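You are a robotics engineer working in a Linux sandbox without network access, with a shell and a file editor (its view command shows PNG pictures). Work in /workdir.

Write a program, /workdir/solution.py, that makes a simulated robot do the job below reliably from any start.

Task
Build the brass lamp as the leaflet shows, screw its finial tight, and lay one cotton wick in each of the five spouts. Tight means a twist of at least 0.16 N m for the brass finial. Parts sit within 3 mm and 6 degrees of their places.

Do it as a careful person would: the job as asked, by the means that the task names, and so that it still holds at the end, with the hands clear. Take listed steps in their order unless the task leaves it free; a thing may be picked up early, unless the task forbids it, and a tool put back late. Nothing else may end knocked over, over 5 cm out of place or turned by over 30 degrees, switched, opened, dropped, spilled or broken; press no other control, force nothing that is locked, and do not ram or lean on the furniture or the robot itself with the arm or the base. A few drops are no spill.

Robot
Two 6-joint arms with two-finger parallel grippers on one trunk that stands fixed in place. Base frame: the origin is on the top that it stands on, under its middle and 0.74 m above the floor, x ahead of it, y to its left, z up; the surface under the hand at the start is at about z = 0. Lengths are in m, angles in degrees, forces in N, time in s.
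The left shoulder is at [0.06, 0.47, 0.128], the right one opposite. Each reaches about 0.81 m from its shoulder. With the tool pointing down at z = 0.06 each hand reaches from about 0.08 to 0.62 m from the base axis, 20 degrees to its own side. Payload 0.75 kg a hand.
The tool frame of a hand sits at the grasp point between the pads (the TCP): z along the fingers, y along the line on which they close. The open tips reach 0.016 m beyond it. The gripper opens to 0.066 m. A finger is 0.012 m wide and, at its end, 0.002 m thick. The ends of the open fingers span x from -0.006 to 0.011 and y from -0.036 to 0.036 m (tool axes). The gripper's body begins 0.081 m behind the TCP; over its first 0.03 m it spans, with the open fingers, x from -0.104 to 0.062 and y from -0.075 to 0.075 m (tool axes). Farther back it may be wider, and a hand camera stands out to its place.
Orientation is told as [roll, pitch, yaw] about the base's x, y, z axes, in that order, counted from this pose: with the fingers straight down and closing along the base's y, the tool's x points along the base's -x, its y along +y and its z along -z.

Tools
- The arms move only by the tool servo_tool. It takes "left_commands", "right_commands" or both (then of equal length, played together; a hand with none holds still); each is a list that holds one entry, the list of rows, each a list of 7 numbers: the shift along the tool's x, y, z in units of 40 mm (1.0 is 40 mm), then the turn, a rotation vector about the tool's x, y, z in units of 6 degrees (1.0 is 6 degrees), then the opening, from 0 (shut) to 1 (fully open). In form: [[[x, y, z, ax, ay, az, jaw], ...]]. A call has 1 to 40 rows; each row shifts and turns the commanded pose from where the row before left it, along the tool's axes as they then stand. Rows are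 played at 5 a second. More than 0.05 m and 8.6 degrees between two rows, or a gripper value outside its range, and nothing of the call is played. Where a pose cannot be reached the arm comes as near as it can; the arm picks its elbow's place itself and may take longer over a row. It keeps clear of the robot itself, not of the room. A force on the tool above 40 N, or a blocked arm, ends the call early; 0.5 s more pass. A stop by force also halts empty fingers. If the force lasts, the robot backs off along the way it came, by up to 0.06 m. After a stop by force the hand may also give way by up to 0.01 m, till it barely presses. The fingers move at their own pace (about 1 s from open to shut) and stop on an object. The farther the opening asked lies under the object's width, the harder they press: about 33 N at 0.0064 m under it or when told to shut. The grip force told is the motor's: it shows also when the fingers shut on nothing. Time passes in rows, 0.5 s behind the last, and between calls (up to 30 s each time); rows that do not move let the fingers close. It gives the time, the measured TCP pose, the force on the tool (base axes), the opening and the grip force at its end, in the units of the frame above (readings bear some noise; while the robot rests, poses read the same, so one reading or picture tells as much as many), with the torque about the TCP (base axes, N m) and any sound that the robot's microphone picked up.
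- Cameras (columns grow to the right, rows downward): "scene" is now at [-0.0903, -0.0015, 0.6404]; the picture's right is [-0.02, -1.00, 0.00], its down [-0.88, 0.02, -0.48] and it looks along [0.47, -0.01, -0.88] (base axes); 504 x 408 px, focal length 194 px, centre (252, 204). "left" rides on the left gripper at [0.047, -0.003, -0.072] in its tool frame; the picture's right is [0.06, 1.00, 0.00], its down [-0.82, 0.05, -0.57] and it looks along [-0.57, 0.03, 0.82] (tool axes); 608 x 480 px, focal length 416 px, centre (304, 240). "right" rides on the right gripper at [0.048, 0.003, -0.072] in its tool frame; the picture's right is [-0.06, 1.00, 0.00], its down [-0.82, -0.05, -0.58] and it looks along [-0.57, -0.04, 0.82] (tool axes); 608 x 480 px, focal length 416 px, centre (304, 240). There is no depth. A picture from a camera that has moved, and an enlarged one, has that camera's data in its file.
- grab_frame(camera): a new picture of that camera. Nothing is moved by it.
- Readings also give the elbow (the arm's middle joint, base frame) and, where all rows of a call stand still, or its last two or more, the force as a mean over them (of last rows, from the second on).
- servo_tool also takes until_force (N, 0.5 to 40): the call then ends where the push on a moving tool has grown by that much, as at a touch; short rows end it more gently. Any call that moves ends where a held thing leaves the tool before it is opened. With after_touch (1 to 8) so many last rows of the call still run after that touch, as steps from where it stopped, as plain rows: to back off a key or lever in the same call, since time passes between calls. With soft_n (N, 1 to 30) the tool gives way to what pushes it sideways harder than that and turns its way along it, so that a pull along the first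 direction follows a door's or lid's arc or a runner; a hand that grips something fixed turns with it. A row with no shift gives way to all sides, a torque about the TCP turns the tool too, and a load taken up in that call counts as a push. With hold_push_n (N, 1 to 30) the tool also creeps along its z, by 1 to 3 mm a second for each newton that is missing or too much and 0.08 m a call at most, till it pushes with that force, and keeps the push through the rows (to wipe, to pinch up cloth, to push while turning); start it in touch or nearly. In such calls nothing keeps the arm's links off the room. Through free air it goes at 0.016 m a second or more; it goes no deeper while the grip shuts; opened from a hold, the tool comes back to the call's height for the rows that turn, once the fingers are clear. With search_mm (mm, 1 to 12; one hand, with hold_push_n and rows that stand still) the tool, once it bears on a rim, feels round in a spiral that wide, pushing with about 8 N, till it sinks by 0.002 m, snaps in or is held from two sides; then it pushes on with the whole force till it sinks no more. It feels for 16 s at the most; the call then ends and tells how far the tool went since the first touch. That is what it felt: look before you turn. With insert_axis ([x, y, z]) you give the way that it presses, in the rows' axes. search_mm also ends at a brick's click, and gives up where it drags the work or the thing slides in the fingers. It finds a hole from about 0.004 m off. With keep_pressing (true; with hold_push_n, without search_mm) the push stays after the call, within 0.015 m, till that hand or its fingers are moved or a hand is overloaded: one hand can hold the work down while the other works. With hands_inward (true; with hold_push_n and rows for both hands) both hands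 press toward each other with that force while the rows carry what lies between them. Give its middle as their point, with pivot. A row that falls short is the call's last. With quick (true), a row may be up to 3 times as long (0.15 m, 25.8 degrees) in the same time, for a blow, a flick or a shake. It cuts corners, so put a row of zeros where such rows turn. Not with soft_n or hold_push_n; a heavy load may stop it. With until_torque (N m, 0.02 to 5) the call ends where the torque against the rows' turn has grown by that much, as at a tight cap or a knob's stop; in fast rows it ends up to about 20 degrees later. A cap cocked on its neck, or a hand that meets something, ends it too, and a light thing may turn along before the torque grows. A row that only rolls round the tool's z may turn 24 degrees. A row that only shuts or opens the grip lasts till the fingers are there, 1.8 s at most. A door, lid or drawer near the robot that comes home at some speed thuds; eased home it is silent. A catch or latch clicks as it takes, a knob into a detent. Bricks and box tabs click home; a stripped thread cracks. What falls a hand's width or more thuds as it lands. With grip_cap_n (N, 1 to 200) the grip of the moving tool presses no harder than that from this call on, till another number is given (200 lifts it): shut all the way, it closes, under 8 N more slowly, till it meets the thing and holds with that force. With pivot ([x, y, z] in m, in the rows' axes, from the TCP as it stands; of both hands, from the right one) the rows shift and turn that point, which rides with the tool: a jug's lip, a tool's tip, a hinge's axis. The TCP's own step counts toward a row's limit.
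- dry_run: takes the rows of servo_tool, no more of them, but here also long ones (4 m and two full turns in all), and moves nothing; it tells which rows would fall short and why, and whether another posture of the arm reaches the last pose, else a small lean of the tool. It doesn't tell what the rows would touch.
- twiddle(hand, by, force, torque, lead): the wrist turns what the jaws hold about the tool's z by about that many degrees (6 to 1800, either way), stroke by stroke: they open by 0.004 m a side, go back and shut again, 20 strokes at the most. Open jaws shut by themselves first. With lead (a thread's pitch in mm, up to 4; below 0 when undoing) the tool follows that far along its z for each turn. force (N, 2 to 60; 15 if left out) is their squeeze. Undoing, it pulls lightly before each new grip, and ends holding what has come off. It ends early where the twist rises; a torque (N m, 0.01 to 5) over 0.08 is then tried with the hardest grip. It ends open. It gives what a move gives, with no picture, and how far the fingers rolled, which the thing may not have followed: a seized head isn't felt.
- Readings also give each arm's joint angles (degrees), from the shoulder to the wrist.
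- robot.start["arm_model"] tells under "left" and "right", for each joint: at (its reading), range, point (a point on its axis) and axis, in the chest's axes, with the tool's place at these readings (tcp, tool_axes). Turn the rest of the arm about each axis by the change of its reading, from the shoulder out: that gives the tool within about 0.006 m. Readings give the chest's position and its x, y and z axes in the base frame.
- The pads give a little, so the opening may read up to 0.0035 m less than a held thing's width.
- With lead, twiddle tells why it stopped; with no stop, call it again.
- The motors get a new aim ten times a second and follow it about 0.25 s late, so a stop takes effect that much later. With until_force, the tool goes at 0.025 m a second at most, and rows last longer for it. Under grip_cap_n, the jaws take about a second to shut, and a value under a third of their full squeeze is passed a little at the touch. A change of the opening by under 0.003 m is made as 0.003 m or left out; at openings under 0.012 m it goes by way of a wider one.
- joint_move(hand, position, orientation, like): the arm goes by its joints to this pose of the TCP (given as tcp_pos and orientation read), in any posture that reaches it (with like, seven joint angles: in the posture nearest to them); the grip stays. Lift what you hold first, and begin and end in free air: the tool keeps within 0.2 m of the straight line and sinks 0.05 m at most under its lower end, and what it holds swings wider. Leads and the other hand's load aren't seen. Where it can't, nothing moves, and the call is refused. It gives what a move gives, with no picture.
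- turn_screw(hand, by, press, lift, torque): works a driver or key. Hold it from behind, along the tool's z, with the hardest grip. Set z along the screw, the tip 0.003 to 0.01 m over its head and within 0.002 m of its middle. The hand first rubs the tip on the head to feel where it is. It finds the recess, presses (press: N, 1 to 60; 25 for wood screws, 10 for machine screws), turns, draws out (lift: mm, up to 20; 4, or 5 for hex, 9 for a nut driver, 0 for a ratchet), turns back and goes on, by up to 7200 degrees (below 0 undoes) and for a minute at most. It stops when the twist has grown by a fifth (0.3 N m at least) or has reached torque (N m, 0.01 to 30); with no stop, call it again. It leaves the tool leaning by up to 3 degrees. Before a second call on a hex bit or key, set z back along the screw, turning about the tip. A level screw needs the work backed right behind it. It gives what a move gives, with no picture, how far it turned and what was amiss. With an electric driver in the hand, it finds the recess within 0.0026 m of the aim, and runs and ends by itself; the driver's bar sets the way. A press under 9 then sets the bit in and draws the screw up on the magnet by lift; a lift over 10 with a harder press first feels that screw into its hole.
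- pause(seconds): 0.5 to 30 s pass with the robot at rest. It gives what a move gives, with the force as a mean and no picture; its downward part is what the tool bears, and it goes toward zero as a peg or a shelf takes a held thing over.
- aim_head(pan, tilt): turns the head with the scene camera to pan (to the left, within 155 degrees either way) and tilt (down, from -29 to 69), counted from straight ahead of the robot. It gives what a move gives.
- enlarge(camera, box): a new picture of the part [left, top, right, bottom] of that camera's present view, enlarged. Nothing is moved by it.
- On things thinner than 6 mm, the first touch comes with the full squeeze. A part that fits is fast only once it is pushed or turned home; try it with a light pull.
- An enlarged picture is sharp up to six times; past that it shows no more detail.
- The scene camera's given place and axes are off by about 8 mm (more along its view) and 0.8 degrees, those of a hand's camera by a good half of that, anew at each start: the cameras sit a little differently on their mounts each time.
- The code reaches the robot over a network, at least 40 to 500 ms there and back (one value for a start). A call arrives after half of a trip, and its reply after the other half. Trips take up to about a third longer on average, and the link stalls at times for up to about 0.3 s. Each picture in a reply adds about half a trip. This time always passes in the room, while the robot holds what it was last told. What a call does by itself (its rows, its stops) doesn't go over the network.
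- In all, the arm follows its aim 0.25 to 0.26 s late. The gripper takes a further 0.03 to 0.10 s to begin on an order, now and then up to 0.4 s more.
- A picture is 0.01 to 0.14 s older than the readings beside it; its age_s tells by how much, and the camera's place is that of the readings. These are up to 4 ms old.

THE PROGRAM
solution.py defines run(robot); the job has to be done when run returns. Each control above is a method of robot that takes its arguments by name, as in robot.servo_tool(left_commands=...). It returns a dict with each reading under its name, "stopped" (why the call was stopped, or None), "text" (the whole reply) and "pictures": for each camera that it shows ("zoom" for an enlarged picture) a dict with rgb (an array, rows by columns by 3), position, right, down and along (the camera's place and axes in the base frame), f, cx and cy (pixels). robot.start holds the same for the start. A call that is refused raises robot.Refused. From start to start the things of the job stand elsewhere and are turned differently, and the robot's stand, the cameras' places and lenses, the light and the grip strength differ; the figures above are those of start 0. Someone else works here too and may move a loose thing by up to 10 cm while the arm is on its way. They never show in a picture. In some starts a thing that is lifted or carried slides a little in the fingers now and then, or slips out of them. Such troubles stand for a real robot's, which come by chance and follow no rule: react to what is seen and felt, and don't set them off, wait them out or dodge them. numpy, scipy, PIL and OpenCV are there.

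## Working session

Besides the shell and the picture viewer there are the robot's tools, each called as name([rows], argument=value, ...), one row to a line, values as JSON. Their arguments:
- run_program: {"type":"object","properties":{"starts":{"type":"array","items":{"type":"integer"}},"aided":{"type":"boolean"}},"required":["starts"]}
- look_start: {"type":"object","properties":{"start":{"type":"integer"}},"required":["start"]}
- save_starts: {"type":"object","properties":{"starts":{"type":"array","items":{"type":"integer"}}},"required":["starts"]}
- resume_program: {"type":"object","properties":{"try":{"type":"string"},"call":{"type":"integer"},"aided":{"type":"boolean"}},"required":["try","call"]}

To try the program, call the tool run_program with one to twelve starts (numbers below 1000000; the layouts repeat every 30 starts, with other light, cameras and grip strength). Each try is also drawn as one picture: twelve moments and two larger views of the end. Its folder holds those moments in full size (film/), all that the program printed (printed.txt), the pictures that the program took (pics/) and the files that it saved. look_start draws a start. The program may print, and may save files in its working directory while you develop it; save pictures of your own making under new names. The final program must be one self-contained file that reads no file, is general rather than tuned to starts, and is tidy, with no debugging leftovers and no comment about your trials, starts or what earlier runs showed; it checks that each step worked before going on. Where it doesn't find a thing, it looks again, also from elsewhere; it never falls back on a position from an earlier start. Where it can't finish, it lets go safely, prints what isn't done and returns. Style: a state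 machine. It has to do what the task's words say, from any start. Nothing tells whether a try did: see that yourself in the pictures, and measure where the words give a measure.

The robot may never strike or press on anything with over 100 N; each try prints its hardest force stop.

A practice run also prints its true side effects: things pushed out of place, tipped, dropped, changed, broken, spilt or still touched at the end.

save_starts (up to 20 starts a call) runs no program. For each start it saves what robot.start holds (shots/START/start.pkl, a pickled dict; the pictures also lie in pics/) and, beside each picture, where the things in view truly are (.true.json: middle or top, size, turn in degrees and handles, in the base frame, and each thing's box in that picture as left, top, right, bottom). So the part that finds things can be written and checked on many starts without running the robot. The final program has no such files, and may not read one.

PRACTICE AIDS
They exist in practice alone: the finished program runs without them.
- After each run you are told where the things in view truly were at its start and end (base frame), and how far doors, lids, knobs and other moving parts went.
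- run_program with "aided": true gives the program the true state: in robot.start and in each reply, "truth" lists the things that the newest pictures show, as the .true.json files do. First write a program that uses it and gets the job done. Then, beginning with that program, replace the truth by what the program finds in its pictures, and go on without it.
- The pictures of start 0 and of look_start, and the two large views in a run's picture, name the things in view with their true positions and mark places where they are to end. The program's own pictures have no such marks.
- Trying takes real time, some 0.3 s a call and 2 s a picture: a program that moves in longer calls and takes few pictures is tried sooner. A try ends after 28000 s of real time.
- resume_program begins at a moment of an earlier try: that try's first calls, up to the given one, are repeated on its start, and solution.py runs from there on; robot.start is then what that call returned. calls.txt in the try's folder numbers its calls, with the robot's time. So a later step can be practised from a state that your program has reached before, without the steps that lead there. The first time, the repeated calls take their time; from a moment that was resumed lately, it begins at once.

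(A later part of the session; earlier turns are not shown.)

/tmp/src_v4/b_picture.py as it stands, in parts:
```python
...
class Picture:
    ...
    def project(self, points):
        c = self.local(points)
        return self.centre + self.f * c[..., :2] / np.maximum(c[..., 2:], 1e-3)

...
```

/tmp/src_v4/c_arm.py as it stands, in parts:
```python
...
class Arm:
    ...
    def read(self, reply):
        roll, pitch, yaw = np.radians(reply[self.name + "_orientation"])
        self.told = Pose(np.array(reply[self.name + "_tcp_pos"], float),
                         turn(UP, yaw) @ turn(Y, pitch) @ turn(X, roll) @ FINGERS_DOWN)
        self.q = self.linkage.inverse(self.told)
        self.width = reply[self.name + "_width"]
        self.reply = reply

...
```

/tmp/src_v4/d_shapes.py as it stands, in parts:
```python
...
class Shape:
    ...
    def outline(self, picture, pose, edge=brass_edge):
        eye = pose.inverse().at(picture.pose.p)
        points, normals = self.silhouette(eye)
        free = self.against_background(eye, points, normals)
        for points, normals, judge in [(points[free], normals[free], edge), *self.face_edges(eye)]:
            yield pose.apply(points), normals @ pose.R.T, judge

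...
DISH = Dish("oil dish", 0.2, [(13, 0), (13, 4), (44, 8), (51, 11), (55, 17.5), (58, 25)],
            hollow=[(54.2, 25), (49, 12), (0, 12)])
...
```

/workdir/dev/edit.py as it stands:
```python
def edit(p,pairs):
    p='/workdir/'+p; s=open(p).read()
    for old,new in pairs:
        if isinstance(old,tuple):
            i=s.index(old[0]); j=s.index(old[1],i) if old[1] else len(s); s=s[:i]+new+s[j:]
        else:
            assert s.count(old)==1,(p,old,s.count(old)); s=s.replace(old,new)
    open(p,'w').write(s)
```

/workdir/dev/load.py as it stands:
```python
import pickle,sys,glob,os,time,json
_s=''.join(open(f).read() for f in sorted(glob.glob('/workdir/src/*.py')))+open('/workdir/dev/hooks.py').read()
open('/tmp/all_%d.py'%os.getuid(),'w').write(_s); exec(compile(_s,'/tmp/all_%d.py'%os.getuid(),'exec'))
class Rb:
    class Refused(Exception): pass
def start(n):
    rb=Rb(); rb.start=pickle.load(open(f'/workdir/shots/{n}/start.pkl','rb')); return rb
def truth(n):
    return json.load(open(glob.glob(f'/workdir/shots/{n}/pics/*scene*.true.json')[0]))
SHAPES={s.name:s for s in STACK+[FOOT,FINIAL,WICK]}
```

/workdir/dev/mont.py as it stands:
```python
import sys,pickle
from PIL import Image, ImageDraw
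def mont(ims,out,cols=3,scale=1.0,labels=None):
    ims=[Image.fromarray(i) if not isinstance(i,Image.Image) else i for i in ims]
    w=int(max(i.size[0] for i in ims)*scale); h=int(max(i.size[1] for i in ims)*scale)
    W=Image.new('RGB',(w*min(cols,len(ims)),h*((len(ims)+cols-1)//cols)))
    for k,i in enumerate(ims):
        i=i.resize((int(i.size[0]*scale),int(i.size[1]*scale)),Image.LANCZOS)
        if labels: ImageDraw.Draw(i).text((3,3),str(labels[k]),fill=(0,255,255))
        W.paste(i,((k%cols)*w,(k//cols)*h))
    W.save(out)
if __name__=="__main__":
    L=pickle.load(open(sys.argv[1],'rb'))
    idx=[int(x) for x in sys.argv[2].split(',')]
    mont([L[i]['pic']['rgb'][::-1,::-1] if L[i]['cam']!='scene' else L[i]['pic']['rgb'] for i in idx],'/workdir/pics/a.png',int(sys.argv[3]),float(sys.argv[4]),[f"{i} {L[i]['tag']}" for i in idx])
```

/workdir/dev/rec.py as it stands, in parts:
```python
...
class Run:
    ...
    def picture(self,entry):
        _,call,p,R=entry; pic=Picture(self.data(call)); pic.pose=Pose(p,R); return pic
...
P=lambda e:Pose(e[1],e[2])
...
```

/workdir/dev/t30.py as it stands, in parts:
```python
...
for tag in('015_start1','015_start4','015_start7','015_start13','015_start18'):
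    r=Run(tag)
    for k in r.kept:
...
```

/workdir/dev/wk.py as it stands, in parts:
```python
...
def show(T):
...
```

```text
truly, at the end (base frame, m): brass lamp foot middle [0.328, -0.072, 0.12], turned 90.0 degrees; brass bell piece middle [0.327, -0.072, 0.06], turned -162.0 degrees; brass large collar middle [0.327, -0.072, 0.081], turned 149.0 degrees; brass vase piece middle [0.328, -0.072, 0.109], turned -163.0 degrees; brass small collar middle [0.328, -0.072, 0.137], turned 176.0 degrees; brass stem bead middle [0.327, -0.073, 0.153], turned -120.0 degrees; brass top sleeve middle [0.327, -0.073, 0.209], turned 68.0 degrees; brass oil dish middle [0.33, -0.077, 0.2], turned -69.0 degrees; cotton wick middle [0.339, -0.029, 0.208], turned 75.0 degrees; cotton wick middle [0.29, -0.047, 0.208], turned -34.0 degrees; cotton wick middle [0.344, -0.115, 0.208], turned -69.0 degrees; cotton wick middle [0.294, -0.102, 0.208], turned -142.0 degrees; brass finial middle [0.328, -0.072, 0.249], turned 72.0 degrees; orange t-shirt middle [0.58, -0.501, 0.036], its own corners (two of the hem, then the upper outer ends) [[0.659, -0.496, 0.005], [0.587, -0.505, 0.005], [0.531, -0.403, 0.005], [0.635, -0.578, 0.005]], the middle of its top edge [0.496, -0.478, 0.009], 20% lying open; laundry tub middle [0.583, -0.492, 0.035], turned -90.0 degrees; door lever middle [0.722, 0.662, 0.281], turned to -0.0 degrees (shut 0.0, open 40.0)
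truly, parts that move: door lever turns from 0 (shut) to 40 (open) degrees: -0 at the start, -0 to -0 on the way, -0 at the end; light switch rocker turns from -7 (shut) to 7 (open) degrees: 7 at the start, 7 to 7 on the way, 7 at the end

[489   968] foot again 0.74 63 [-0.07  0.08 -0.1 ]
[489   968]    foot [309.9  -66.71  28.  ] 0.00 0.00
[489   968] STATE calibrate_arms
[489   968] STATE choose
[489   968] STATE search
Setback: the wick is nowhere to be seen
[509  1004] STATE recover
[511  1007] STATE survey
[516  1009] foot again 0.74 63 [ 0.   -0.01 -0.1 ]
[516  1009]    foot [309.9  -66.72  28.  ] 0.00 0.00
[516  1009] STATE calibrate_arms
[516  1009] STATE choose
[516  1009] STATE find_dish
[517  1009] foot again 0.86 62 [ 0.07 -0.08 -0.17]
[518  1009] dish from the head [0.29 0.24 0.24 0.31 0.4  0.41 0.61 0.42 0.41 0.36 0.34 0.29] [ 0.65 -0.82  0.65] [ 0.17 -0.02  0.32]
[518  1009] STATE choose
[518  1009] STATE inspect
[520  1016] dish 0.85 115 [-0.14 -0.89 -1.15] [0.   0.03 0.11] [0.42 0.6  1.66]
[520  1016]   blob [ 13.82 -32.69  18.3 ] ends -25.2 38.0 width 9.2 False
[520  1016]   blob [-37.54 -26.78  19.81] ends -26.3 25.5 width 1.5 False
[520  1016]   blob [ 1.36 24.19 18.53] ends -70.2 60.6 width 14.4 True
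[520  1016]   wick off [-0.01 -0.39  0.18] 0.60
[520  1016] STATE survey
[524  1020] foot again 0.76 63 [-0.08  0.12 -0.1 ]
[524  1020]    foot [309.89 -66.67  28.  ] 0.00 0.00
[524  1020] STATE calibrate_arms
[524  1020] STATE choose
[524  1020] STATE search
Setback: the wick is nowhere to be seen
[544  1056] STATE recover
[546  1059] STATE survey
[551  1061] foot again 0.77 63 [ 0.    0.01 -0.1 ]
[551  1061]    foot [309.89 -66.66  28.  ] 0.00 0.00
[551  1061] STATE calibrate_arms
[551  1061] STATE choose
[551  1061] STATE find_dish
[552  1061] foot again 0.85 62 [ 0.08 -0.13 -0.17]
[553  1061] dish from the head [0.28 0.24 0.24 0.31 0.4  0.4  0.6  0.41 0.41 0.36 0.33 0.29] [ 0.63 -0.81  0.64] [ 0.21 -0.03 -0.02]
[553  1061] STATE choose
[553  1061] STATE inspect
[555  1068] dish 0.86 116 [-0.12 -0.86 -1.09] [0.04 0.01 0.11] [0.42 0.6  1.66]
[555  1068]   blob [ 11.08 -35.4   18.53] ends -23.8 36.2 width 8.7 False
[555  1068]   blob [-37.75 -26.97  19.86] ends -26.3 25.4 width 1.5 False
[555  1068]   blob [ 0.89 24.78 18.53] ends -70.7 60.1 width 14.3 True
[555  1068]   wick off [-0.01 -0.37  0.48] 0.46
[555  1068] STATE survey
[559  1073] foot again 0.77 63 [-0.08  0.11 -0.1 ]
[559  1073]    foot [309.89 -66.67  28.  ] 0.00 0.00
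[559  1073] STATE calibrate_arms
[559  1073] STATE choose
[559  1073] STATE search
Setback: the wick is nowhere to be seen
[579  1109] STATE recover
[581  1112] STATE finish
Not done: 4 of the spouts have no wick in place.
[583  1114] STATE end

start 22: the program ran to its end; ended at 1204 s after 557 calls; force stops 0; side effects: none; picture: runs/016_start22/film.png
truly, at the start (base frame, m): brass lamp foot middle [0.329, 0.102, 0.12], turned 95.0 degrees; brass bell piece middle [0.414, 0.355, 0.028], turned 177.0 degrees; brass large collar middle [0.258, 0.217, 0.018], turned 90.0 degrees; brass vase piece middle [0.439, 0.257, 0.035], turned 26.0 degrees; brass small collar middle [0.275, 0.354, 0.018], turned -111.0 degrees; brass stem bead middle [0.335, 0.328, 0.022], turned -46.0 degrees; brass flared piece middle [0.348, 0.215, 0.025], turned 90.0 degrees; brass top sleeve middle [0.173, -0.017, 0.009], turned -121.0 degrees; brass oil dish middle [0.401, -0.107, 0.025], turned -80.0 degrees; cotton wick middle [0.263, -0.028, 0.023], turned 0.0 degrees; cotton wick middle [0.263, -0.063, 0.023], turned 0.0 degrees; cotton wick middle [0.263, -0.098, 0.023], turned 0.0 degrees; cotton wick middle [0.263, -0.133, 0.023], turned 0.0 degrees; cotton wick middle [0.263, -0.168, 0.023], turned 0.0 degrees; brass finial middle [0.192, 0.117, 0.015], turned -76.0 degrees; red work board middle [0.348, 0.077, 0.01], turned -90.0 degrees
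truly, at the end (base frame, m): brass lamp foot middle [0.33, 0.101, 0.12], turned 95.0 degrees; brass bell piece middle [0.33, 0.101, 0.06], turned 138.0 degrees; brass large collar middle [0.33, 0.101, 0.081], turned 103.0 degrees; brass vase piece middle [0.329, 0.102, 0.109], turned -6.0 degrees; brass small collar middle [0.33, 0.101, 0.137], turned -153.0 degrees; brass stem bead middle [0.329, 0.102, 0.153], turned -78.0 degrees; brass top sleeve middle [0.33, 0.102, 0.209], turned -101.0 degrees; brass oil dish middle [0.334, 0.102, 0.2], turned 3.0 degrees; cotton wick middle [0.341, 0.146, 0.208], turned 75.0 degrees; cotton wick middle [0.376, 0.105, 0.208], turned 4.0 degrees; cotton wick middle [0.292, 0.127, 0.208], turned -32.0 degrees; cotton wick middle [0.344, 0.064, 0.207], turned -68.0 degrees; cotton wick middle [0.295, 0.074, 0.208], turned 39.0 degrees; brass finial middle [0.33, 0.101, 0.249], turned -3.0 degrees; shallow tiffin tin middle [0.382, -0.622, 0.023], turned 90.0 degrees; orange t-shirt middle [0.63, -0.351, 0.036], its own corners (two of the hem, then the upper outer ends) [[0.709, -0.347, 0.005], [0.637, -0.355, 0.005], [0.581, -0.253, 0.005], [0.685, -0.428, 0.005]], the middle of its top edge [0.546, -0.328, 0.009], 20% lying open
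03 -0.15]
[525  1161] dish from the head [0.28 0.29 0.28 0.29 0.39 0.38 0.64 0.46 0.42 0.37 0.27 0.25] [ 0.    0.55 -0.08] [0.12 0.37 0.02]
[525  1161] STATE choose
Setback: neither hand can take the wick
[525  1161] STATE recover
[527  1169] STATE survey
[530  1169] foot again 0.76 63 [-0.15  0.22 -0.06]
[530  1169]    foot [323.55 107.    28.  ] 0.00 0.00
[530  1169]    wick [452.54 101.36  15.2 ] 90.00 0.00
[530  1169] STATE calibrate_arms
[530  1169] STATE choose
[530  1169] STATE find_dish
[531  1169] foot again 0.87 63 [ 0.14 -0.1  -0.14]
[532  1169] dish from the head [0.29 0.28 0.3  0.3  0.39 0.4  0.63 0.45 0.42 0.36 0.27 0.27] [ 0.17  0.45 -0.2 ] [ 0.03  0.41 -0.03]
[532  1169] STATE choose
Setback: neither hand can take the wick
[532  1169] STATE recover
[534  1177] STATE survey
[537  1177] foot again 0.78 63 [-0.03 -0.05 -0.09]
[537  1177]    foot [323.66 106.84  28.  ] 0.00 0.00
[537  1177]    wick [452.52 101.37  15.2 ] 90.00 0.00
[537  1177] STATE calibrate_arms
[537  1177] STATE choose
[537  1177] STATE find_dish
[538  1177] foot again 0.84 63 [ 0.06 -0.05 -0.15]
[539  1177] dish from the head [0.28 0.28 0.29 0.3  0.38 0.4  0.64 0.46 0.42 0.37 0.27 0.25] [-0.03  0.53 -0.04] [0.1  0.38 0.02]
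[539  1177] STATE choose
Setback: neither hand can take the wick
[539  1177] STATE recover
[541  1185] STATE survey
[544  1185] foot again 0.77 63 [-0.11  0.14 -0.08]
[544  1185]    foot [323.61 106.94  28.  ] 0.00 0.00
[544  1185]    wick [452.54 101.36  15.2 ] 90.00 0.00
[544  1185] STATE calibrate_arms
[544  1185] STATE choose
[544  1185] STATE find_dish
[545  1185] foot again 0.87 63 [ 0.1  -0.12 -0.14]
[546  1185] dish from the head [0.28 0.29 0.27 0.29 0.39 0.4  0.65 0.46 0.42 0.37 0.26 0.25] [ 0.1   0.53 -0.19] [ 0.15  0.36 -0.02]
[546  1185] STATE choose
Setback: neither hand can take the wick
[546  1185] STATE recover
[548  1193] STATE survey
[552  1194] foot again 0.79 63 [-0.11  0.11 -0.08]
[552  1194]    foot [323.6  106.93  28.  ] 0.00 0.00
[552  1194]    wick [452.52 101.37  15.2 ] 90.00 0.00
[552  1194] STATE calibrate_arms
[552  1194] STATE choose
[552  1194] STATE find_dish
[553  1194] foot again 0.86 63 [ 0.11 -0.08 -0.15]
[554  1194] dish from the head [0.28 0.29 0.28 0.29 0.39 0.4  0.64 0.47 0.42 0.37 0.26 0.24] [ 0.06  0.49 -0.12] [ 0.1   0.43 -0.02]
[554  1194] STATE choose
Setback: neither hand can take the wick
[554  1194] STATE recover
[556  1202] STATE finish
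Not done: 2 of the spouts have no wick in place.
[557  1204] STATE end

start 27: the program ran to its end; ended at 814 s after 353 calls; force stops 1, the hardest at 41 N; side effects: none; picture: runs/016_start27/film.png
truly, at the start (base frame, m): brass lamp foot middle [0.279, 0.072, 0.12], turned 90.0 degrees; brass bell piece middle [0.381, 0.342, 0.028], turned 80.0 degrees; brass large collar middle [0.126, 0.214, 0.018], turned 78.0 degrees; brass vase piece middle [0.365, 0.23, 0.035], turned 151.0 degrees; brass small collar middle [0.133, 0.335, 0.018], turned 40.0 degrees; brass stem bead middle [0.258, 0.34, 0.022], turned 169.0 degrees; brass flared piece middle [0.269, 0.181, 0.025], turned 143.0 degrees; brass top sleeve middle [0.094, 0.083, 0.011], turned -89.0 degrees; brass oil dish middle [0.308, -0.113, 0.025], turned -80.0 degrees; cotton wick middle [0.17, -0.034, 0.023], turned 0.0 degrees; cotton wick middle [0.17, -0.069, 0.023], turned 0.0 degrees; cotton wick middle [0.17, -0.104, 0.023], turned 0.0 degrees; cotton wick middle [0.17, -0.139, 0.023], turned 0.0 degrees; cotton wick middle [0.17, -0.174, 0.023], turned 0.0 degrees; brass finial middle [0.134, 0.138, 0.024], turned -66.0 degrees; red work board middle [0.254, 0.071, 0.01], turned -90.0 degrees
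truly, at the end (base frame, m): brass lamp foot middle [0.261, 0.029, 0.12], turned 104.0 degrees; brass bell piece middle [0.261, 0.029, 0.06], turned 86.0 degrees; brass large collar middle [0.261, 0.029, 0.082], turned 124.0 degrees; brass vase piece middle [0.261, 0.029, 0.11], turned 135.0 degrees; brass small collar middle [0.262, 0.029, 0.138], turned 132.0 degrees; brass stem bead middle [0.261, 0.029, 0.153], turned 156.0 degrees; brass top sleeve middle [0.174, 0.131, 0.023], turned 135.0 degrees; brass oil dish middle [0.266, 0.029, 0.201], turned 5.0 degrees; cotton wick middle [0.17, -0.034, 0.023], turned 0.0 degrees; cotton wick middle [0.17, -0.069, 0.023], turned 0.0 degrees; cotton wick middle [0.17, -0.104, 0.023], turned 0.0 degrees; cotton wick middle [0.17, -0.139, 0.023], turned 0.0 degrees; cotton wick middle [0.17, -0.174, 0.023], turned 0.0 degrees; brass finial middle [0.134, 0.137, 0.024], turned -65.0 degrees; orange t-shirt middle [0.53, -0.351, 0.036], its own corners (two of the hem, then the upper outer ends) [[0.609, -0.347, 0.005], [0.537, -0.355, 0.005], [0.481, -0.253, 0.005], [0.585, -0.428, 0.005]], the middle of its top edge [0.446, -0.328, 0.009], 20% lying open; laundry tub middle [0.533, -0.342, 0.035], turned -90.0 degrees
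12]   sight left sup 0.86 n 81 rod 5.90 0.102 miss -8.74 (model -2.84) lean -0.2 (-0.2) dz 0.0 [-1.    0.06]
[322   717]   sight right sup 0.84 n 80 rod 3.50 0.082 miss 2.12 (model 10.34) lean 0.7 (0.9) dz -0.4 [0.88 0.47]
[322   717] aligned [-4.77 15.03  0.  ] (array([-0.21,  0.98,  0.  ]), 0.0006302549738789184) lean [0.05 1.42]
[323   720]      settle [ 2.01 -1.66 -4.27]
[324   721]      settle [-0.28 -0.84 -3.02]
[325   722]      settle [-0.1  -0.69 -2.64]
[326   724]   down to -6.5 [1.43 1.84 2.16] [-2.4, 10.1, 10.7]
[327   725]   down to -10.0 [3.   2.66 2.47] [-1.2, 10.4, 8.5]
[329   728]    TEXT servo_tool ['heard: thud']
[330   728] seated 0.08 86 [-1.83 -0.25  0.27]
[330   728] STATE check_rod
Setback: the left arm finds no free way
[330   728] STATE recover
[333   744] STATE check_rod
Setback: the left arm finds no free way
[333   744] STATE recover
[335   762] STATE check_rod
[338   785] seated 0.06 86 [-0.27 -1.2   1.14]
[341   793] seated 0.09 86 [ 0.11 -1.77  3.1 ]
[341   793] STATE survey
[345   797] foot again 0.16 64 [ 2.07 -3.69  0.  ]
[345   797]    foot [270.78  27.9   28.  ] 0.00 0.00
[345   797]    top sleeve [182.83 129.57  23.44] 90.03 0.70
[345   797]    finial [142.87 135.7   23.57] 90.41 0.78
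[345   797]    wick [179.14 -36.45  23.2 ] 90.00 0.00
[345   797]    wick [179.9  -71.51  23.2 ] 90.00 0.00
[345   797]    wick [ 180.07 -106.5    23.2 ] 90.00 0.00
[345   797]    wick [ 180.39 -141.58   23.2 ] 90.00 0.00
[345   797]    wick [ 180.49 -176.6    23.2 ] 90.00 0.00
[345   797] STATE calibrate_arms
[345   797] STATE choose
Setback: neither hand can take the top sleeve
[345   797] STATE recover
[347   804] STATE survey
[351   806] foot again 0.77 63 [-0.04  0.03 -0.11]
[351   806]    foot [270.74  27.93  28.  ] 0.00 0.00
[351   806]    top sleeve [182.83 129.57  23.45] 90.02 0.71
[351   806]    finial [142.84 135.7   23.57] 90.43 0.78
[351   806]    wick [179.14 -36.44  23.2 ] 90.00 0.00
[351   806]    wick [179.72 -71.49  23.2 ] 90.00 0.00
[351   806]    wick [ 180.01 -106.49   23.2 ] 90.00 0.00
[351   806]    wick [ 180.37 -141.59   23.2 ] 90.00 0.00
[351   806]    wick [ 180.49 -176.58   23.2 ] 90.00 0.00
[351   806] STATE calibrate_arms
[351   806] STATE choose
Setback: neither hand can take the top sleeve
[351   806] STATE recover
[353   814] STATE finish
Not done: the top sleeve isn't on the lamp; the finial isn't on the lamp; the finial wasn't felt to be tight; 5 of the spouts have no wick in place.
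[353   814] STATE end
```

```bash
cd /workdir; ls runs | grep 016; for n in 0 1 2 3 4 5 7 13 14 18 22 27; do echo "== $n"; grep -n "Setback\|TEXT\|twists\|Traceback\|nowhere" runs/016_start$n/printed.txt | cut -c1-220 | awk '{k=$0; sub(/^[0-9]+:/,"",k); if(k!=p) print; p=k}' | head -24; done
```

```text
016_start0
016_start1
016_start13
016_start14
016_start18
016_start2
016_start22
016_start27
016_start3
016_start4
016_start5
016_start7
== 0
329:[368   702] twists [0.08, 0.03, 0.1, 0.14, 0.03, 0.44] True
== 1
354:[407   926] twists [0.05, 0.01, 0.02, 0.08, 0.21, 0.36] True
444:Setback: neither hand can take the wick
== 2
361:[414   767] twists [0.08, 0.05, 0.08, 0.08, 0.21, 0.3] True
== 3
40:Setback: the bell piece isn't seen where it was
364:[405   803] twists [0.07, 0.06, 0.08, 0.21, 0.47] True
503:Setback: neither hand can take the wick
536:Setback: the wick is nowhere to be seen
== 4
321:[370   726] twists [0.02, 0.03, 0.05, 0.06, 0.19, 0.34] True
== 5
222:Setback: the oil dish isn't in the fingers as it should be
273:Setback: the top sleeve and the rod aren't seen well enough
439:[488   854] twists [0.06, 0.1, 0.12, 0.21, 0.32] True
== 7
207:[221   449]    TEXT servo_tool ['heard: thud', 'stopped in row 15 (right hand): the held thing left the tool; the commanded pose is now the measured one']
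208:Setback: the right arm was stopped: stopped in row 15 (right hand): the held thing left the tool; the commanded pose is now the measured one
224:Setback: neither hand can take the oil dish
== 13
233:Setback: the top sleeve isn't seen where it was
256:Setback: the left arm can't go straight there
281:[298   637]    TEXT servo_tool ['stopped in row 11 (right hand): the held thing left the tool; the commanded pose is now the measured one']
282:Setback: the right arm was stopped: stopped in row 11 (right hand): the held thing left the tool; the commanded pose is now the measured one
421:[464   982] twists [0.03, 0.13, 0.28, 0.45] True
== 14
311:[356   713] twists [0.05, 0.03, -0.02, 0.05, 0.22, 0.42] True
335:[382   772]    TEXT servo_tool ['stopped in row 1 (left hand): the force on the tool passed its limit at 40 N (the readings are from after the stop); the commanded pose is now the measured one']
336:Setback: the left arm was stopped: stopped in row 1 (left hand): the force on the tool passed its limit at 40 N (the readings are from after the stop); the commanded pose is now the measured one
428:Setback: neither hand can take the wick
== 18
130:[143   295]    TEXT servo_tool ['stopped in row 6 (left hand): the held thing left the tool; the commanded pose is now the measured one']
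131:Setback: the left arm was stopped: stopped in row 6 (left hand): the held thing left the tool; the commanded pose is now the measured one
351:[392   787] twists [0.08, 0.09, 0.15, 0.2, 0.44] True
438:Setback: the wick is nowhere to be seen
== 22
319:[364   832] twists [0.06, 0.01, 0.03, 0.11, 0.19, 0.37] True
333:Setback: the fingers don't get round the wick
466:Setback: neither hand can take the wick
== 27
225:[252   535]    TEXT servo_tool ['stopped in row 6 (left hand): the force on the tool passed its limit at 41 N (the readings are from after the stop); the commanded pose is now the measured one']
226:Setback: the left arm was stopped: stopped in row 6 (left hand): the force on the tool passed its limit at 41 N (the readings are from after the stop); the commanded pose is now the measured one
250:Setback: the left arm can't go straight there
309:[329   728]    TEXT servo_tool ['heard: thud']
312:Setback: the left arm finds no free way
332:Setback: neither hand can take the top sleeve
```

```bash
cd /workdir; cat dev/rec.py; cat dev/wk.py; cat dev/tr.py; ls runs/016_start0; ls runs/016_start0/pics | head -5; ls runs/016_start0/pics | wc -l; df -h /workdir | tail -1
```

```text
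exec(open('/workdir/dev/load.py').read())
sys.path.insert(0,'/workdir/dev')
from mont import mont
from PIL import Image
class Run:
    def __init__(self,tag):
        self.dir=glob.glob(f'/workdir/runs/{tag}*')[0]; d=pickle.load(open(self.dir+'/rec.pkl','rb'))
        self.start,self.record,self.kept,self.state,self.snaps=d['start'],d['record'],d['kept'],d.get('state'),d.get('snaps')
        files=sorted(f for f in glob.glob(self.dir+'/pics/*.png') if not os.path.basename(f).startswith('000'))
        files.sort(key=lambda f:int(os.path.basename(f).split('_')[0]))
        calls=[i+1 for i,r in enumerate(self.record) if not isinstance(r[2],str) and r[2].get('pictures')]
        self.files=dict(zip(calls,files[len(files)-len(calls):]))
    def data(self,call):
        p=dict(list(self.record[call-1][2]['pictures'].values())[0]); p['rgb']=np.array(Image.open(self.files[call]).convert('RGB')); return p
    def picture(self,entry):
        _,call,p,R=entry; pic=Picture(self.data(call)); pic.pose=Pose(p,R); return pic
    def job(self,call=1e9):
        return thaw(pickle.loads(zlib.decompress([x for x in self.snaps if x[0]<=call][-1][2])),Rb(),{})
    def arms(self):
        rb=Rb(); rb.start=self.start; arms={h:Arm(rb,h) for h in('left','right')}
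        for h in arms:
            arms[h].calibration.told_mount=Pose(*self.state['mount'][h]); arms[h].calibration.set(self.state['cal'][h])
        return arms
    def show(self,calls,cols=3,scale=1.0,out='/workdir/pics/a.png'):
        ims=[]
        for c in calls:
            a=self.record[c-1][1]; rgb=self.data(c)['rgb']
            rgb=(255*(rgb/255)**0.75).astype(np.uint8)
            ims.append(rgb if a.get('camera')=='scene' else np.ascontiguousarray(rgb[::-1,::-1]))
        mont(ims,out,cols,scale,['%d %s'%(c,self.record[c-1][1].get('camera')) for c in calls])
P=lambda e:Pose(e[1],e[2])
def draw(p,groups,flip=True,k=1):
    im=cv2.resize((255*(p.rgb/255)**0.7).astype(np.uint8),None,fx=k,fy=k,interpolation=cv2.INTER_CUBIC)
    for pts,n,j in groups:
        for u in p.project(pts): cv2.circle(im,tuple(np.int32((u+0.5)*k*8-4).tolist()),12,(0,255,255) if j is brass_edge else (0,255,0),-1,cv2.LINE_AA,3)
    return np.ascontiguousarray(im[::-1,::-1]) if flip else im
if __name__=='__main__':
    r=Run(sys.argv[1])
    if len(sys.argv)>2: r.show([int(c) for c in sys.argv[2].split(',')],int(sys.argv[3]) if len(sys.argv)>3 else 3,float(sys.argv[4]) if len(sys.argv)>4 else 1)
    else: print(list(r.files))
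def world_of(r):
    s=r.state; W=World(Pose(*s['board'])); W.rails=s['rails']; mk=lambda t:Part(SHAPES[t[0]],Pose(t[1],t[2]))
    W.foot=mk(s['foot']); W.loose=[mk(t) for t in s['loose']]; W.built=[mk(t) for t in s['built']]; return W
"""wk.py RUNFOLDER [call] : wicks relative to the dish from the truth"""
import pickle,sys,glob,numpy as np
def show(T):
    dish=[t for t in T if 'dish' in t['name'].lower() or 'oil' in t['name']]
    f=[t for t in T if 'foot' in t['name']]
    if not f: return
    c=np.array(f[0]['centre'][:2])
    print('  dish',[(d['yaw'],d['tilt']) for d in dish],'foot',f[0]['yaw'],f[0]['centre'])
    for t in T:
        if 'wick' in t['name']:
            v=(np.array(t['centre'][:2])-c)*1000
            if np.linalg.norm(v)<90: print('   r %.1f az %.1f yaw %s tilt %s z %s'%(np.linalg.norm(v),np.degrees(np.arctan2(v[1],v[0])),t['yaw'],t['tilt'],t['foot_top_z']),t.get('size'))
if __name__=='__main__':
    d=pickle.load(open(glob.glob(f'/workdir/runs/{sys.argv[1]}')[0]+'/rec.pkl','rb')); r=d['record']
    for c in sys.argv[2:]:
        T=r[int(c)-1][2].get('truth') or []; print(c,[t['name'] for t in T][:3]); show(T)
"""tr.py RUN name first last : truth of a part, relative to the foot, per call"""
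import pickle,sys,glob,numpy as np
d=pickle.load(open(glob.glob(f'/workdir/runs/{sys.argv[1]}')[0]+'/rec.pkl','rb')); r=d['record']
logs={}
for l in open(glob.glob(f'/workdir/runs/{sys.argv[1]}')[0]+'/printed.txt'):
    if l.startswith('['):
        try: logs.setdefault(int(l[1:].split()[0]),[]).append(l.split(']',1)[1].strip())
        except: pass
for c in range(int(sys.argv[3]),int(sys.argv[4])+1):
    n,a,x=r[c-1]
    if isinstance(x,str): print(c,n,x); continue
    T=x.get('truth') or []; f=[t for t in T if 'foot' in t['name']]; p=[t for t in T if sys.argv[2] in t['name']]
    s=' '.join('%s z%.0f t%d y%d'%((np.array(t['centre'][:2])*1000-(np.array(f[0]['centre'][:2])*1000 if f and len(sys.argv)<6 else 0)).round().astype(int),t['foot_top_z'][0]*1000,t['tilt'],t['yaw']) for t in p)
    print(c,n[:7],s,'foot',f and (f[0]['centre'][:2],f[0]['tilt']),'|',' ; '.join(logs.get(c,[]))[:110])
calls.txt
film
film.png
pics
printed.txt
rec.pkl
solution.py
000_left.json
000_left.png
000_right.json
000_right.png
000_scene.json
348
/dev/vda        252G  3.3G   78G   5% /
```

View /workdir/runs/016_start0/film.png

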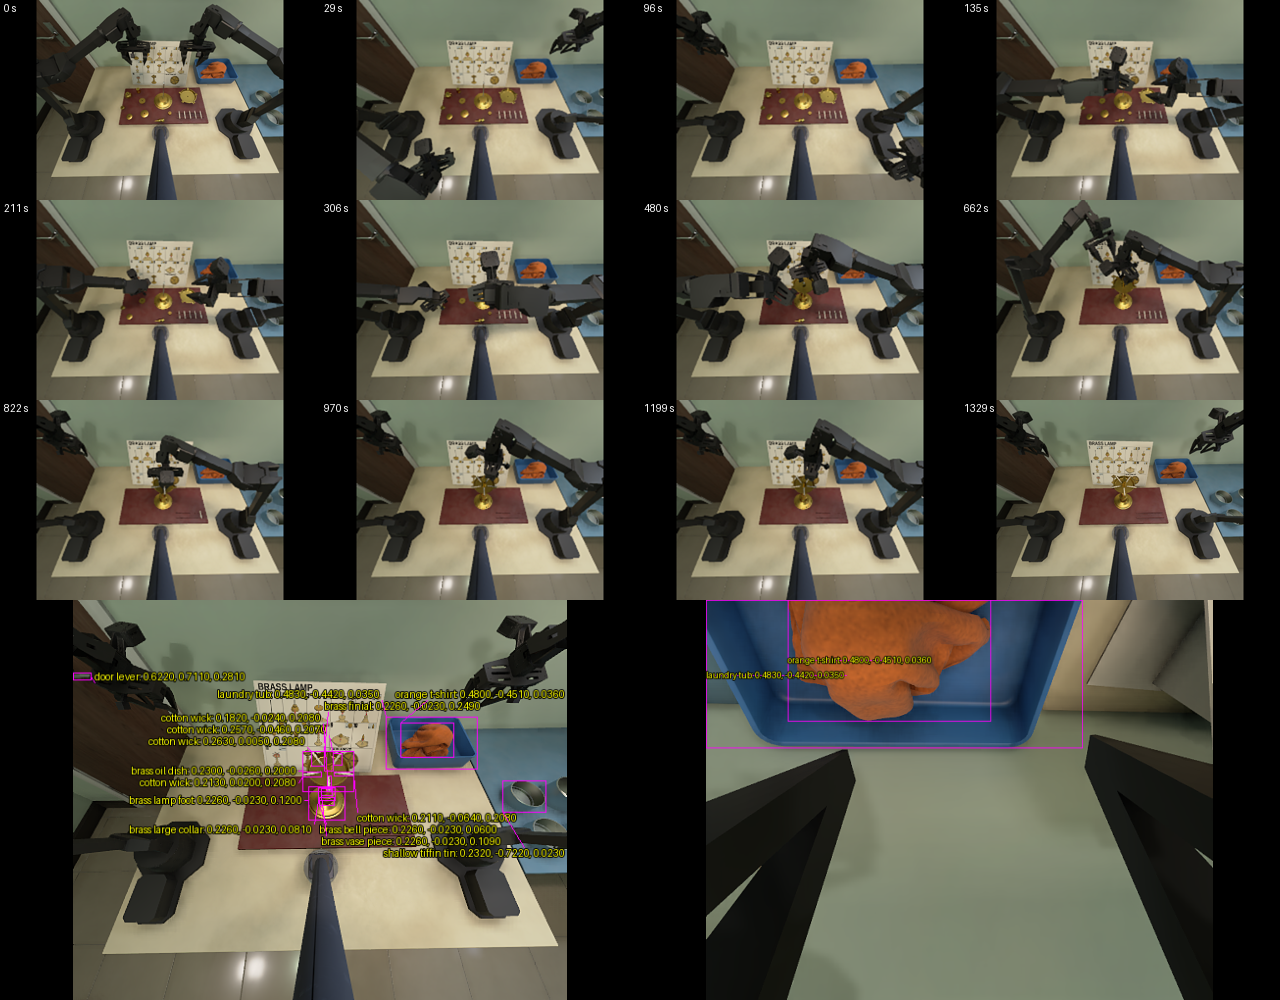

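```bash
cd /workdir; for n in 0 1 2 3 4 5 13 14 18 22; do echo "== $n"; python - $n <<'E'
import sys,pickle,glob,numpy as np
sys.path.insert(0,'/workdir/dev'); import wk
n=sys.argv[1]; d=pickle.load(open(f'/workdir/runs/016_start{n}/rec.pkl','rb')); r=d['record']
calls=[e['call'] for e in d['kept'] if e.get('kind')=='wickmask']
print('inspections',calls)
for c in (calls[0],calls[-1]):
    print(' call',c); wk.show(r[c-1][2].get('truth') or [])
E
done 2>&1 | cut -c1-110
```

```text
== 0
inspections [452, 455, 538, 541, 605, 608, 688, 691, 738, 741]
 call 452
  dish [(-35.0, 0)] foot 90.0 [0.227, -0.022, 0.12]
   r 44.2 az 37.6 yaw -143.0 tilt 10 z [0.2, 0.216] [0.052, 0.007, 0.006]
   r 44.0 az 111.3 yaw -72.0 tilt 10 z [0.2, 0.216] [0.052, 0.007, 0.006]
   r 46.4 az -37.1 yaw -34.0 tilt 11 z [0.2, 0.216] [0.052, 0.007, 0.006]
   r 45.0 az -178.7 yaw 1.0 tilt 11 z [0.2, 0.216] [0.052, 0.007, 0.006]
   r 46.6 az -104.9 yaw -107.0 tilt 11 z [0.2, 0.216] [0.052, 0.007, 0.006]
 call 741
  dish [(-36.0, 0)] foot 89.0 [0.226, -0.023, 0.12]
   r 46.4 az 37.1 yaw -145.0 tilt 11 z [0.2, 0.216] [0.052, 0.007, 0.006]
   r 44.9 az 106.8 yaw -71.0 tilt 11 z [0.2, 0.216] [0.052, 0.007, 0.006]
   r 38.6 az -36.6 yaw -35.0 tilt 9 z [0.2, 0.214] [0.052, 0.007, 0.006]
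   r 44.0 az -178.7 yaw 1.0 tilt 11 z [0.2, 0.216] [0.052, 0.007, 0.006]
   r 43.7 az -110.1 yaw -107.0 tilt 10 z [0.2, 0.215] [0.052, 0.007, 0.006]
== 1
inspections [491, 494]
 call 491
  dish [(-17.0, 0)] foot 89.0 [0.277, 0.079, 0.12]
   r 44.4 az 54.2 yaw 55.0 tilt 11 z [0.2, 0.216] [0.052, 0.007, 0.006]
   r 46.4 az 127.1 yaw -53.0 tilt 11 z [0.2, 0.216] [0.052, 0.007, 0.006]
   r 44.6 az -15.6 yaw -17.0 tilt 11 z [0.2, 0.216] [0.052, 0.007, 0.006]
   r 47.4 az -161.6 yaw -161.0 tilt 11 z [0.2, 0.216] [0.052, 0.007, 0.006]
   r 46.0 az -91.2 yaw -89.0 tilt 11 z [0.2, 0.216] [0.052, 0.007, 0.006]
 call 494
  dish [(-17.0, 0)] foot 89.0 [0.277, 0.079, 0.12]
   r 44.4 az 54.2 yaw 55.0 tilt 11 z [0.2, 0.216] [0.052, 0.007, 0.006]
   r 46.4 az 127.1 yaw -53.0 tilt 11 z [0.2, 0.216] [0.052, 0.007, 0.006]
   r 44.6 az -15.6 yaw -17.0 tilt 11 z [0.2, 0.216] [0.052, 0.007, 0.006]
   r 47.4 az -161.6 yaw -161.0 tilt 11 z [0.2, 0.216] [0.052, 0.007, 0.006]
   r 46.0 az -91.2 yaw -89.0 tilt 11 z [0.2, 0.216] [0.052, 0.007, 0.006]
== 2
inspections [494]
 call 494
  dish [(128.0, 0)] foot 90.0 [0.377, 0.029, 0.12]
   r 46.0 az 55.6 yaw -124.0 tilt 11 z [0.2, 0.216] [0.052, 0.007, 0.006]
   r 46.1 az 130.6 yaw -53.0 tilt 59 z [0.198, 0.218] [0.052, 0.007, 0.006]
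   r 45.6 az -15.3 yaw -16.0 tilt 11 z [0.2, 0.216] [0.052, 0.007, 0.006]
   r 46.5 az -161.2 yaw 20.0 tilt 11 z [0.2, 0.216] [0.052, 0.007, 0.006]
   r 44.0 az -90.0 yaw -89.0 tilt 11 z [0.2, 0.216] [0.052, 0.007, 0.006]
 call 494
  dish [(128.0, 0)] foot 90.0 [0.377, 0.029, 0.12]
   r 46.0 az 55.6 yaw -124.0 tilt 11 z [0.2, 0.216] [0.052, 0.007, 0.006]
   r 46.1 az 130.6 yaw -53.0 tilt 59 z [0.198, 0.218] [0.052, 0.007, 0.006]
   r 45.6 az -15.3 yaw -16.0 tilt 11 z [0.2, 0.216] [0.052, 0.007, 0.006]
   r 46.5 az -161.2 yaw 20.0 tilt 11 z [0.2, 0.216] [0.052, 0.007, 0.006]
   r 44.0 az -90.0 yaw -89.0 tilt 11 z [0.2, 0.216] [0.052, 0.007, 0.006]
== 3
inspections [497, 500, 526, 529, 542, 545, 576, 579]
 call 497
  dish [(-57.0, 0)] foot 90.0 [0.377, -0.029, 0.12]
   r 45.1 az 86.2 yaw -93.0 tilt 11 z [0.2, 0.216] [0.052, 0.007, 0.006]
   r 46.3 az 13.7 yaw -164.0 tilt 11 z [0.2, 0.216] [0.052, 0.007, 0.006]
   r 48.1 az 159.3 yaw -21.0 tilt 12 z [0.2, 0.217] [0.052, 0.007, 0.006]
   r 45.5 az -56.7 yaw -56.0 tilt 11 z [0.2, 0.216] [0.052, 0.007, 0.006]
   r 47.6 az -129.0 yaw 51.0 tilt 12 z [0.2, 0.217] [0.052, 0.007, 0.006]
 call 579
  dish [(-57.0, 0)] foot 90.0 [0.377, -0.029, 0.12]
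   r 45.1 az 86.2 yaw -93.0 tilt 11 z [0.2, 0.216] [0.052, 0.007, 0.006]
   r 46.3 az 13.7 yaw -164.0 tilt 11 z [0.2, 0.216] [0.052, 0.007, 0.006]
   r 48.1 az 159.3 yaw -21.0 tilt 12 z [0.2, 0.217] [0.052, 0.007, 0.006]
   r 45.5 az -56.7 yaw -56.0 tilt 11 z [0.2, 0.216] [0.052, 0.007, 0.006]
   r 43.4 az -128.5 yaw 52.0 tilt 10 z [0.2, 0.215] [0.052, 0.007, 0.006]
== 4
inspections [466, 469, 523, 526]
 call 466
  dish [(-26.0, 0)] foot 90.0 [0.276, 0.082, 0.12]
   r 46.7 az 45.0 yaw 46.0 tilt 11 z [0.2, 0.216] [0.052, 0.007, 0.006]
   r 49.2 az 116.6 yaw -64.0 tilt 61 z [0.198, 0.219] [0.052, 0.007, 0.006]
   r 46.5 az -25.5 yaw -26.0 tilt 11 z [0.2, 0.216] [0.052, 0.007, 0.006]
   r 44.4 az -172.2 yaw -162.0 tilt 63 z [0.198, 0.217] [0.052, 0.007, 0.006]
   r 40.4 az -98.5 yaw -97.0 tilt 9 z [0.2, 0.215] [0.052, 0.007, 0.006]
 call 526
  dish [(-26.0, 0)] foot 90.0 [0.276, 0.082, 0.12]
   r 46.7 az 45.0 yaw 46.0 tilt 11 z [0.2, 0.216] [0.052, 0.007, 0.006]
   r 44.3 az 115.4 yaw -63.0 tilt 60 z [0.198, 0.217] [0.052, 0.007, 0.006]
   r 46.5 az -25.5 yaw -26.0 tilt 11 z [0.2, 0.216] [0.052, 0.007, 0.006]
   r 43.4 az -172.1 yaw -171.0 tilt 61 z [0.198, 0.217] [0.052, 0.007, 0.006]
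   r 43.3 az -96.6 yaw -98.0 tilt 10 z [0.2, 0.216] [0.052, 0.007, 0.006]
== 5
inspections [575, 608]
 call 575
  dish [(-128.0, 0)] foot 90.0 [0.376, -0.023, 0.12]
   r 45.1 az 86.2 yaw -92.0 tilt 11 z [0.2, 0.216] [0.052, 0.007, 0.006]
   r 45.4 az 14.0 yaw -162.0 tilt 11 z [0.2, 0.216] [0.052, 0.007, 0.006]
   r 47.4 az 161.6 yaw -22.0 tilt 11 z [0.2, 0.216] [0.052, 0.007, 0.006]
   r 44.1 az -57.0 yaw -57.0 tilt 10 z [0.2, 0.216] [0.052, 0.007, 0.006]
   r 47.8 az -127.3 yaw 52.0 tilt 12 z [0.2, 0.217] [0.052, 0.007, 0.006]
 call 608
  dish [(-128.0, 0)] foot 90.0 [0.376, -0.023, 0.12]
   r 45.1 az 86.2 yaw -92.0 tilt 11 z [0.2, 0.216] [0.052, 0.007, 0.006]
   r 45.6 az 15.3 yaw -162.0 tilt 11 z [0.2, 0.216] [0.052, 0.007, 0.006]
   r 45.5 az 160.8 yaw -21.0 tilt 11 z [0.2, 0.216] [0.052, 0.007, 0.006]
   r 44.1 az -57.0 yaw -56.0 tilt 10 z [0.2, 0.216] [0.052, 0.007, 0.006]
   r 44.2 az -127.6 yaw 51.0 tilt 10 z [0.2, 0.216] [0.052, 0.007, 0.006]
== 13
inspections [545, 548]
 call 545
  dish [(-35.0, 0)] foot 90.0 [0.327, 0.028, 0.12]
   r 44.4 az 35.8 yaw -144.0 tilt 10 z [0.2, 0.216] [0.052, 0.007, 0.006]
   r 44.9 az 106.8 yaw -71.0 tilt 11 z [0.2, 0.216] [0.052, 0.007, 0.006]
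   r 46.6 az -35.4 yaw -35.0 tilt 61 z [0.198, 0.218] [0.052, 0.007, 0.006]
   r 46.0 az -177.5 yaw 0.0 tilt 11 z [0.2, 0.216] [0.052, 0.007, 0.006]
   r 44.9 az -106.8 yaw 73.0 tilt 11 z [0.2, 0.216] [0.052, 0.007, 0.006]
 call 548
  dish [(-35.0, 0)] foot 90.0 [0.327, 0.028, 0.12]
   r 44.4 az 35.8 yaw -144.0 tilt 10 z [0.2, 0.216] [0.052, 0.007, 0.006]
   r 44.9 az 106.8 yaw -71.0 tilt 11 z [0.2, 0.216] [0.052, 0.007, 0.006]
   r 46.6 az -35.4 yaw -35.0 tilt 61 z [0.198, 0.218] [0.052, 0.007, 0.006]
   r 46.0 az -177.5 yaw 0.0 tilt 11 z [0.2, 0.216] [0.052, 0.007, 0.006]
   r 44.9 az -106.8 yaw 73.0 tilt 11 z [0.2, 0.216] [0.052, 0.007, 0.006]
== 14
inspections [461]
 call 461
  dish [(-6.0, 0)] foot -177.0 [0.311, 0.105, 0.12]
   r 48.3 az 65.6 yaw 68.0 tilt 12 z [0.2, 0.217] [0.052, 0.007, 0.006]
   r 46.1 az 139.4 yaw -42.0 tilt 11 z [0.2, 0.216] [0.052, 0.007, 0.006]
   r 46.2 az -5.0 yaw -6.0 tilt 11 z [0.2, 0.216] [0.052, 0.007, 0.006]
   r 46.5 az -151.8 yaw 29.0 tilt 11 z [0.2, 0.216] [0.052, 0.007, 0.006]
   r 45.5 az -81.2 yaw 102.0 tilt 11 z [0.2, 0.216] [0.052, 0.007, 0.006]
 call 461
  dish [(-6.0, 0)] foot -177.0 [0.311, 0.105, 0.12]
   r 48.3 az 65.6 yaw 68.0 tilt 12 z [0.2, 0.217] [0.052, 0.007, 0.006]
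   r 46.1 az 139.4 yaw -42.0 tilt 11 z [0.2, 0.216] [0.052, 0.007, 0.006]
   r 46.2 az -5.0 yaw -6.0 tilt 11 z [0.2, 0.216] [0.052, 0.007, 0.006]
   r 46.5 az -151.8 yaw 29.0 tilt 11 z [0.2, 0.216] [0.052, 0.007, 0.006]
   r 45.5 az -81.2 yaw 102.0 tilt 11 z [0.2, 0.216] [0.052, 0.007, 0.006]
== 18
inspections [484, 520, 555]
 call 484
  dish [(-69.0, 0)] foot 90.0 [0.328, -0.072, 0.12]
   r 44.4 az 75.7 yaw 75.0 tilt 10 z [0.2, 0.216] [0.052, 0.007, 0.006]
   r 45.0 az 2.5 yaw 3.0 tilt 11 z [0.2, 0.216] [0.052, 0.007, 0.006]
   r 45.5 az 146.7 yaw -34.0 tilt 11 z [0.2, 0.216] [0.052, 0.007, 0.006]
   r 45.9 az -69.6 yaw -69.0 tilt 11 z [0.2, 0.216] [0.052, 0.007, 0.006]
   r 45.3 az -138.6 yaw -142.0 tilt 11 z [0.2, 0.216] [0.052, 0.007, 0.006]
 call 555
  dish [(-69.0, 0)] foot 90.0 [0.328, -0.072, 0.12]
   r 44.4 az 75.7 yaw 75.0 tilt 10 z [0.2, 0.216] [0.052, 0.007, 0.006]
   r 45.0 az 2.5 yaw 3.0 tilt 11 z [0.2, 0.216] [0.052, 0.007, 0.006]
   r 45.5 az 146.7 yaw -34.0 tilt 11 z [0.2, 0.216] [0.052, 0.007, 0.006]
   r 45.9 az -69.6 yaw -69.0 tilt 11 z [0.2, 0.216] [0.052, 0.007, 0.006]
   r 45.3 az -138.6 yaw -142.0 tilt 11 z [0.2, 0.216] [0.052, 0.007, 0.006]
== 22
inspections [470]
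 call 470
  dish [(3.0, 0)] foot 95.0 [0.33, 0.101, 0.12]
   r 46.3 az 76.3 yaw 75.0 tilt 11 z [0.2, 0.216] [0.052, 0.007, 0.006]
   r 46.2 az 5.0 yaw 4.0 tilt 11 z [0.2, 0.216] [0.052, 0.007, 0.006]
   r 45.5 az 146.7 yaw -33.0 tilt 10 z [0.2, 0.216] [0.052, 0.007, 0.006]
   r 45.7 az -66.8 yaw -69.0 tilt 11 z [0.2, 0.216] [0.052, 0.007, 0.006]
   r 44.2 az -142.4 yaw 39.0 tilt 33 z [0.199, 0.218] [0.052, 0.007, 0.006]
 call 470
  dish [(3.0, 0)] foot 95.0 [0.33, 0.101, 0.12]
   r 46.3 az 76.3 yaw 75.0 tilt 11 z [0.2, 0.216] [0.052, 0.007, 0.006]
   r 46.2 az 5.0 yaw 4.0 tilt 11 z [0.2, 0.216] [0.052, 0.007, 0.006]
   r 45.5 az 146.7 yaw -33.0 tilt 10 z [0.2, 0.216] [0.052, 0.007, 0.006]
   r 45.7 az -66.8 yaw -69.0 tilt 11 z [0.2, 0.216] [0.052, 0.007, 0.006]
   r 44.2 az -142.4 yaw 39.0 tilt 33 z [0.199, 0.218] [0.052, 0.007, 0.006]
```

```bash
cd /workdir; cat > dev/t32.py <<'E'
exec(open('/workdir/dev/rec.py').read().split("if __name__")[0])
ims=[];labs=[]
for tag,calls in (('016_start0',[452,455]),('016_start1',[491,494]),('016_start3',[497,500]),('016_start13',[545,548]),('016_start14',[461]),('016_start18',[484]),('016_start22',[470]),('016_start4',[466])):
    r=Run(tag+'/') 
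    for c in calls:
        e=[e for e in r.kept if e['call']==c and e.get('kind')=='dish'][0]; p=r.picture(e['picture'])
        im=p.rgb.astype(np.uint8).copy()
        for pts,n,j in DISH.outline(p,P(e['fit'])):
            for u in p.project(pts): cv2.circle(im,tuple(np.int32(u*8).tolist()),10,(0,255,255),-1,cv2.LINE_AA,3)
        ims.append(im); labs.append(tag[4:]+' %d'%c)
mont(ims,'/workdir/pics/a.png',4,0.75,labs)
E
python dev/t32.py
```

```text
Traceback (most recent call last):
  File "/workdir/dev/t32.py", line 4, in <module>
    r=Run(tag+'/')
  File "<string>", line 7, in __init__
FileNotFoundError: [Errno 2] No such file or directory: '/workdir/runs/016_start0/film/rec.pkl'
```

View /workdir/pics/a.png

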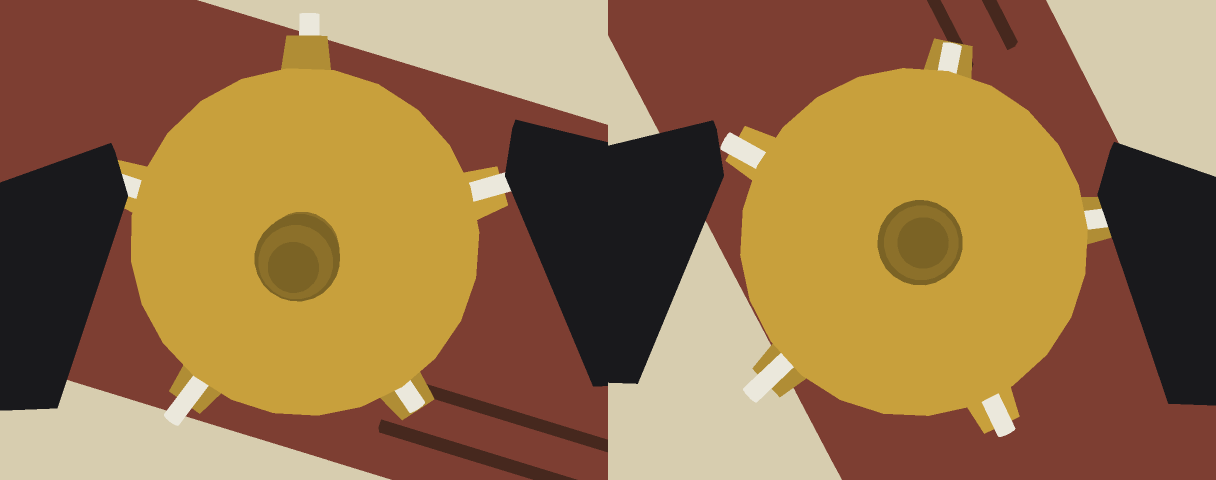

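```bash
cd /workdir; python - <<'E'
exec(open('/workdir/dev/edit.py').read())
edit('dev/rec.py',[("self.dir=glob.glob(f'/workdir/runs/{tag}*')[0];","self.dir=(glob.glob(f'/workdir/runs/{tag}')+glob.glob(f'/workdir/runs/{tag}*'))[0];")])
edit('dev/t32.py',[("Run(tag+'/')","Run(tag)")])
E
python dev/t32.py
```

```text
(no output)
```

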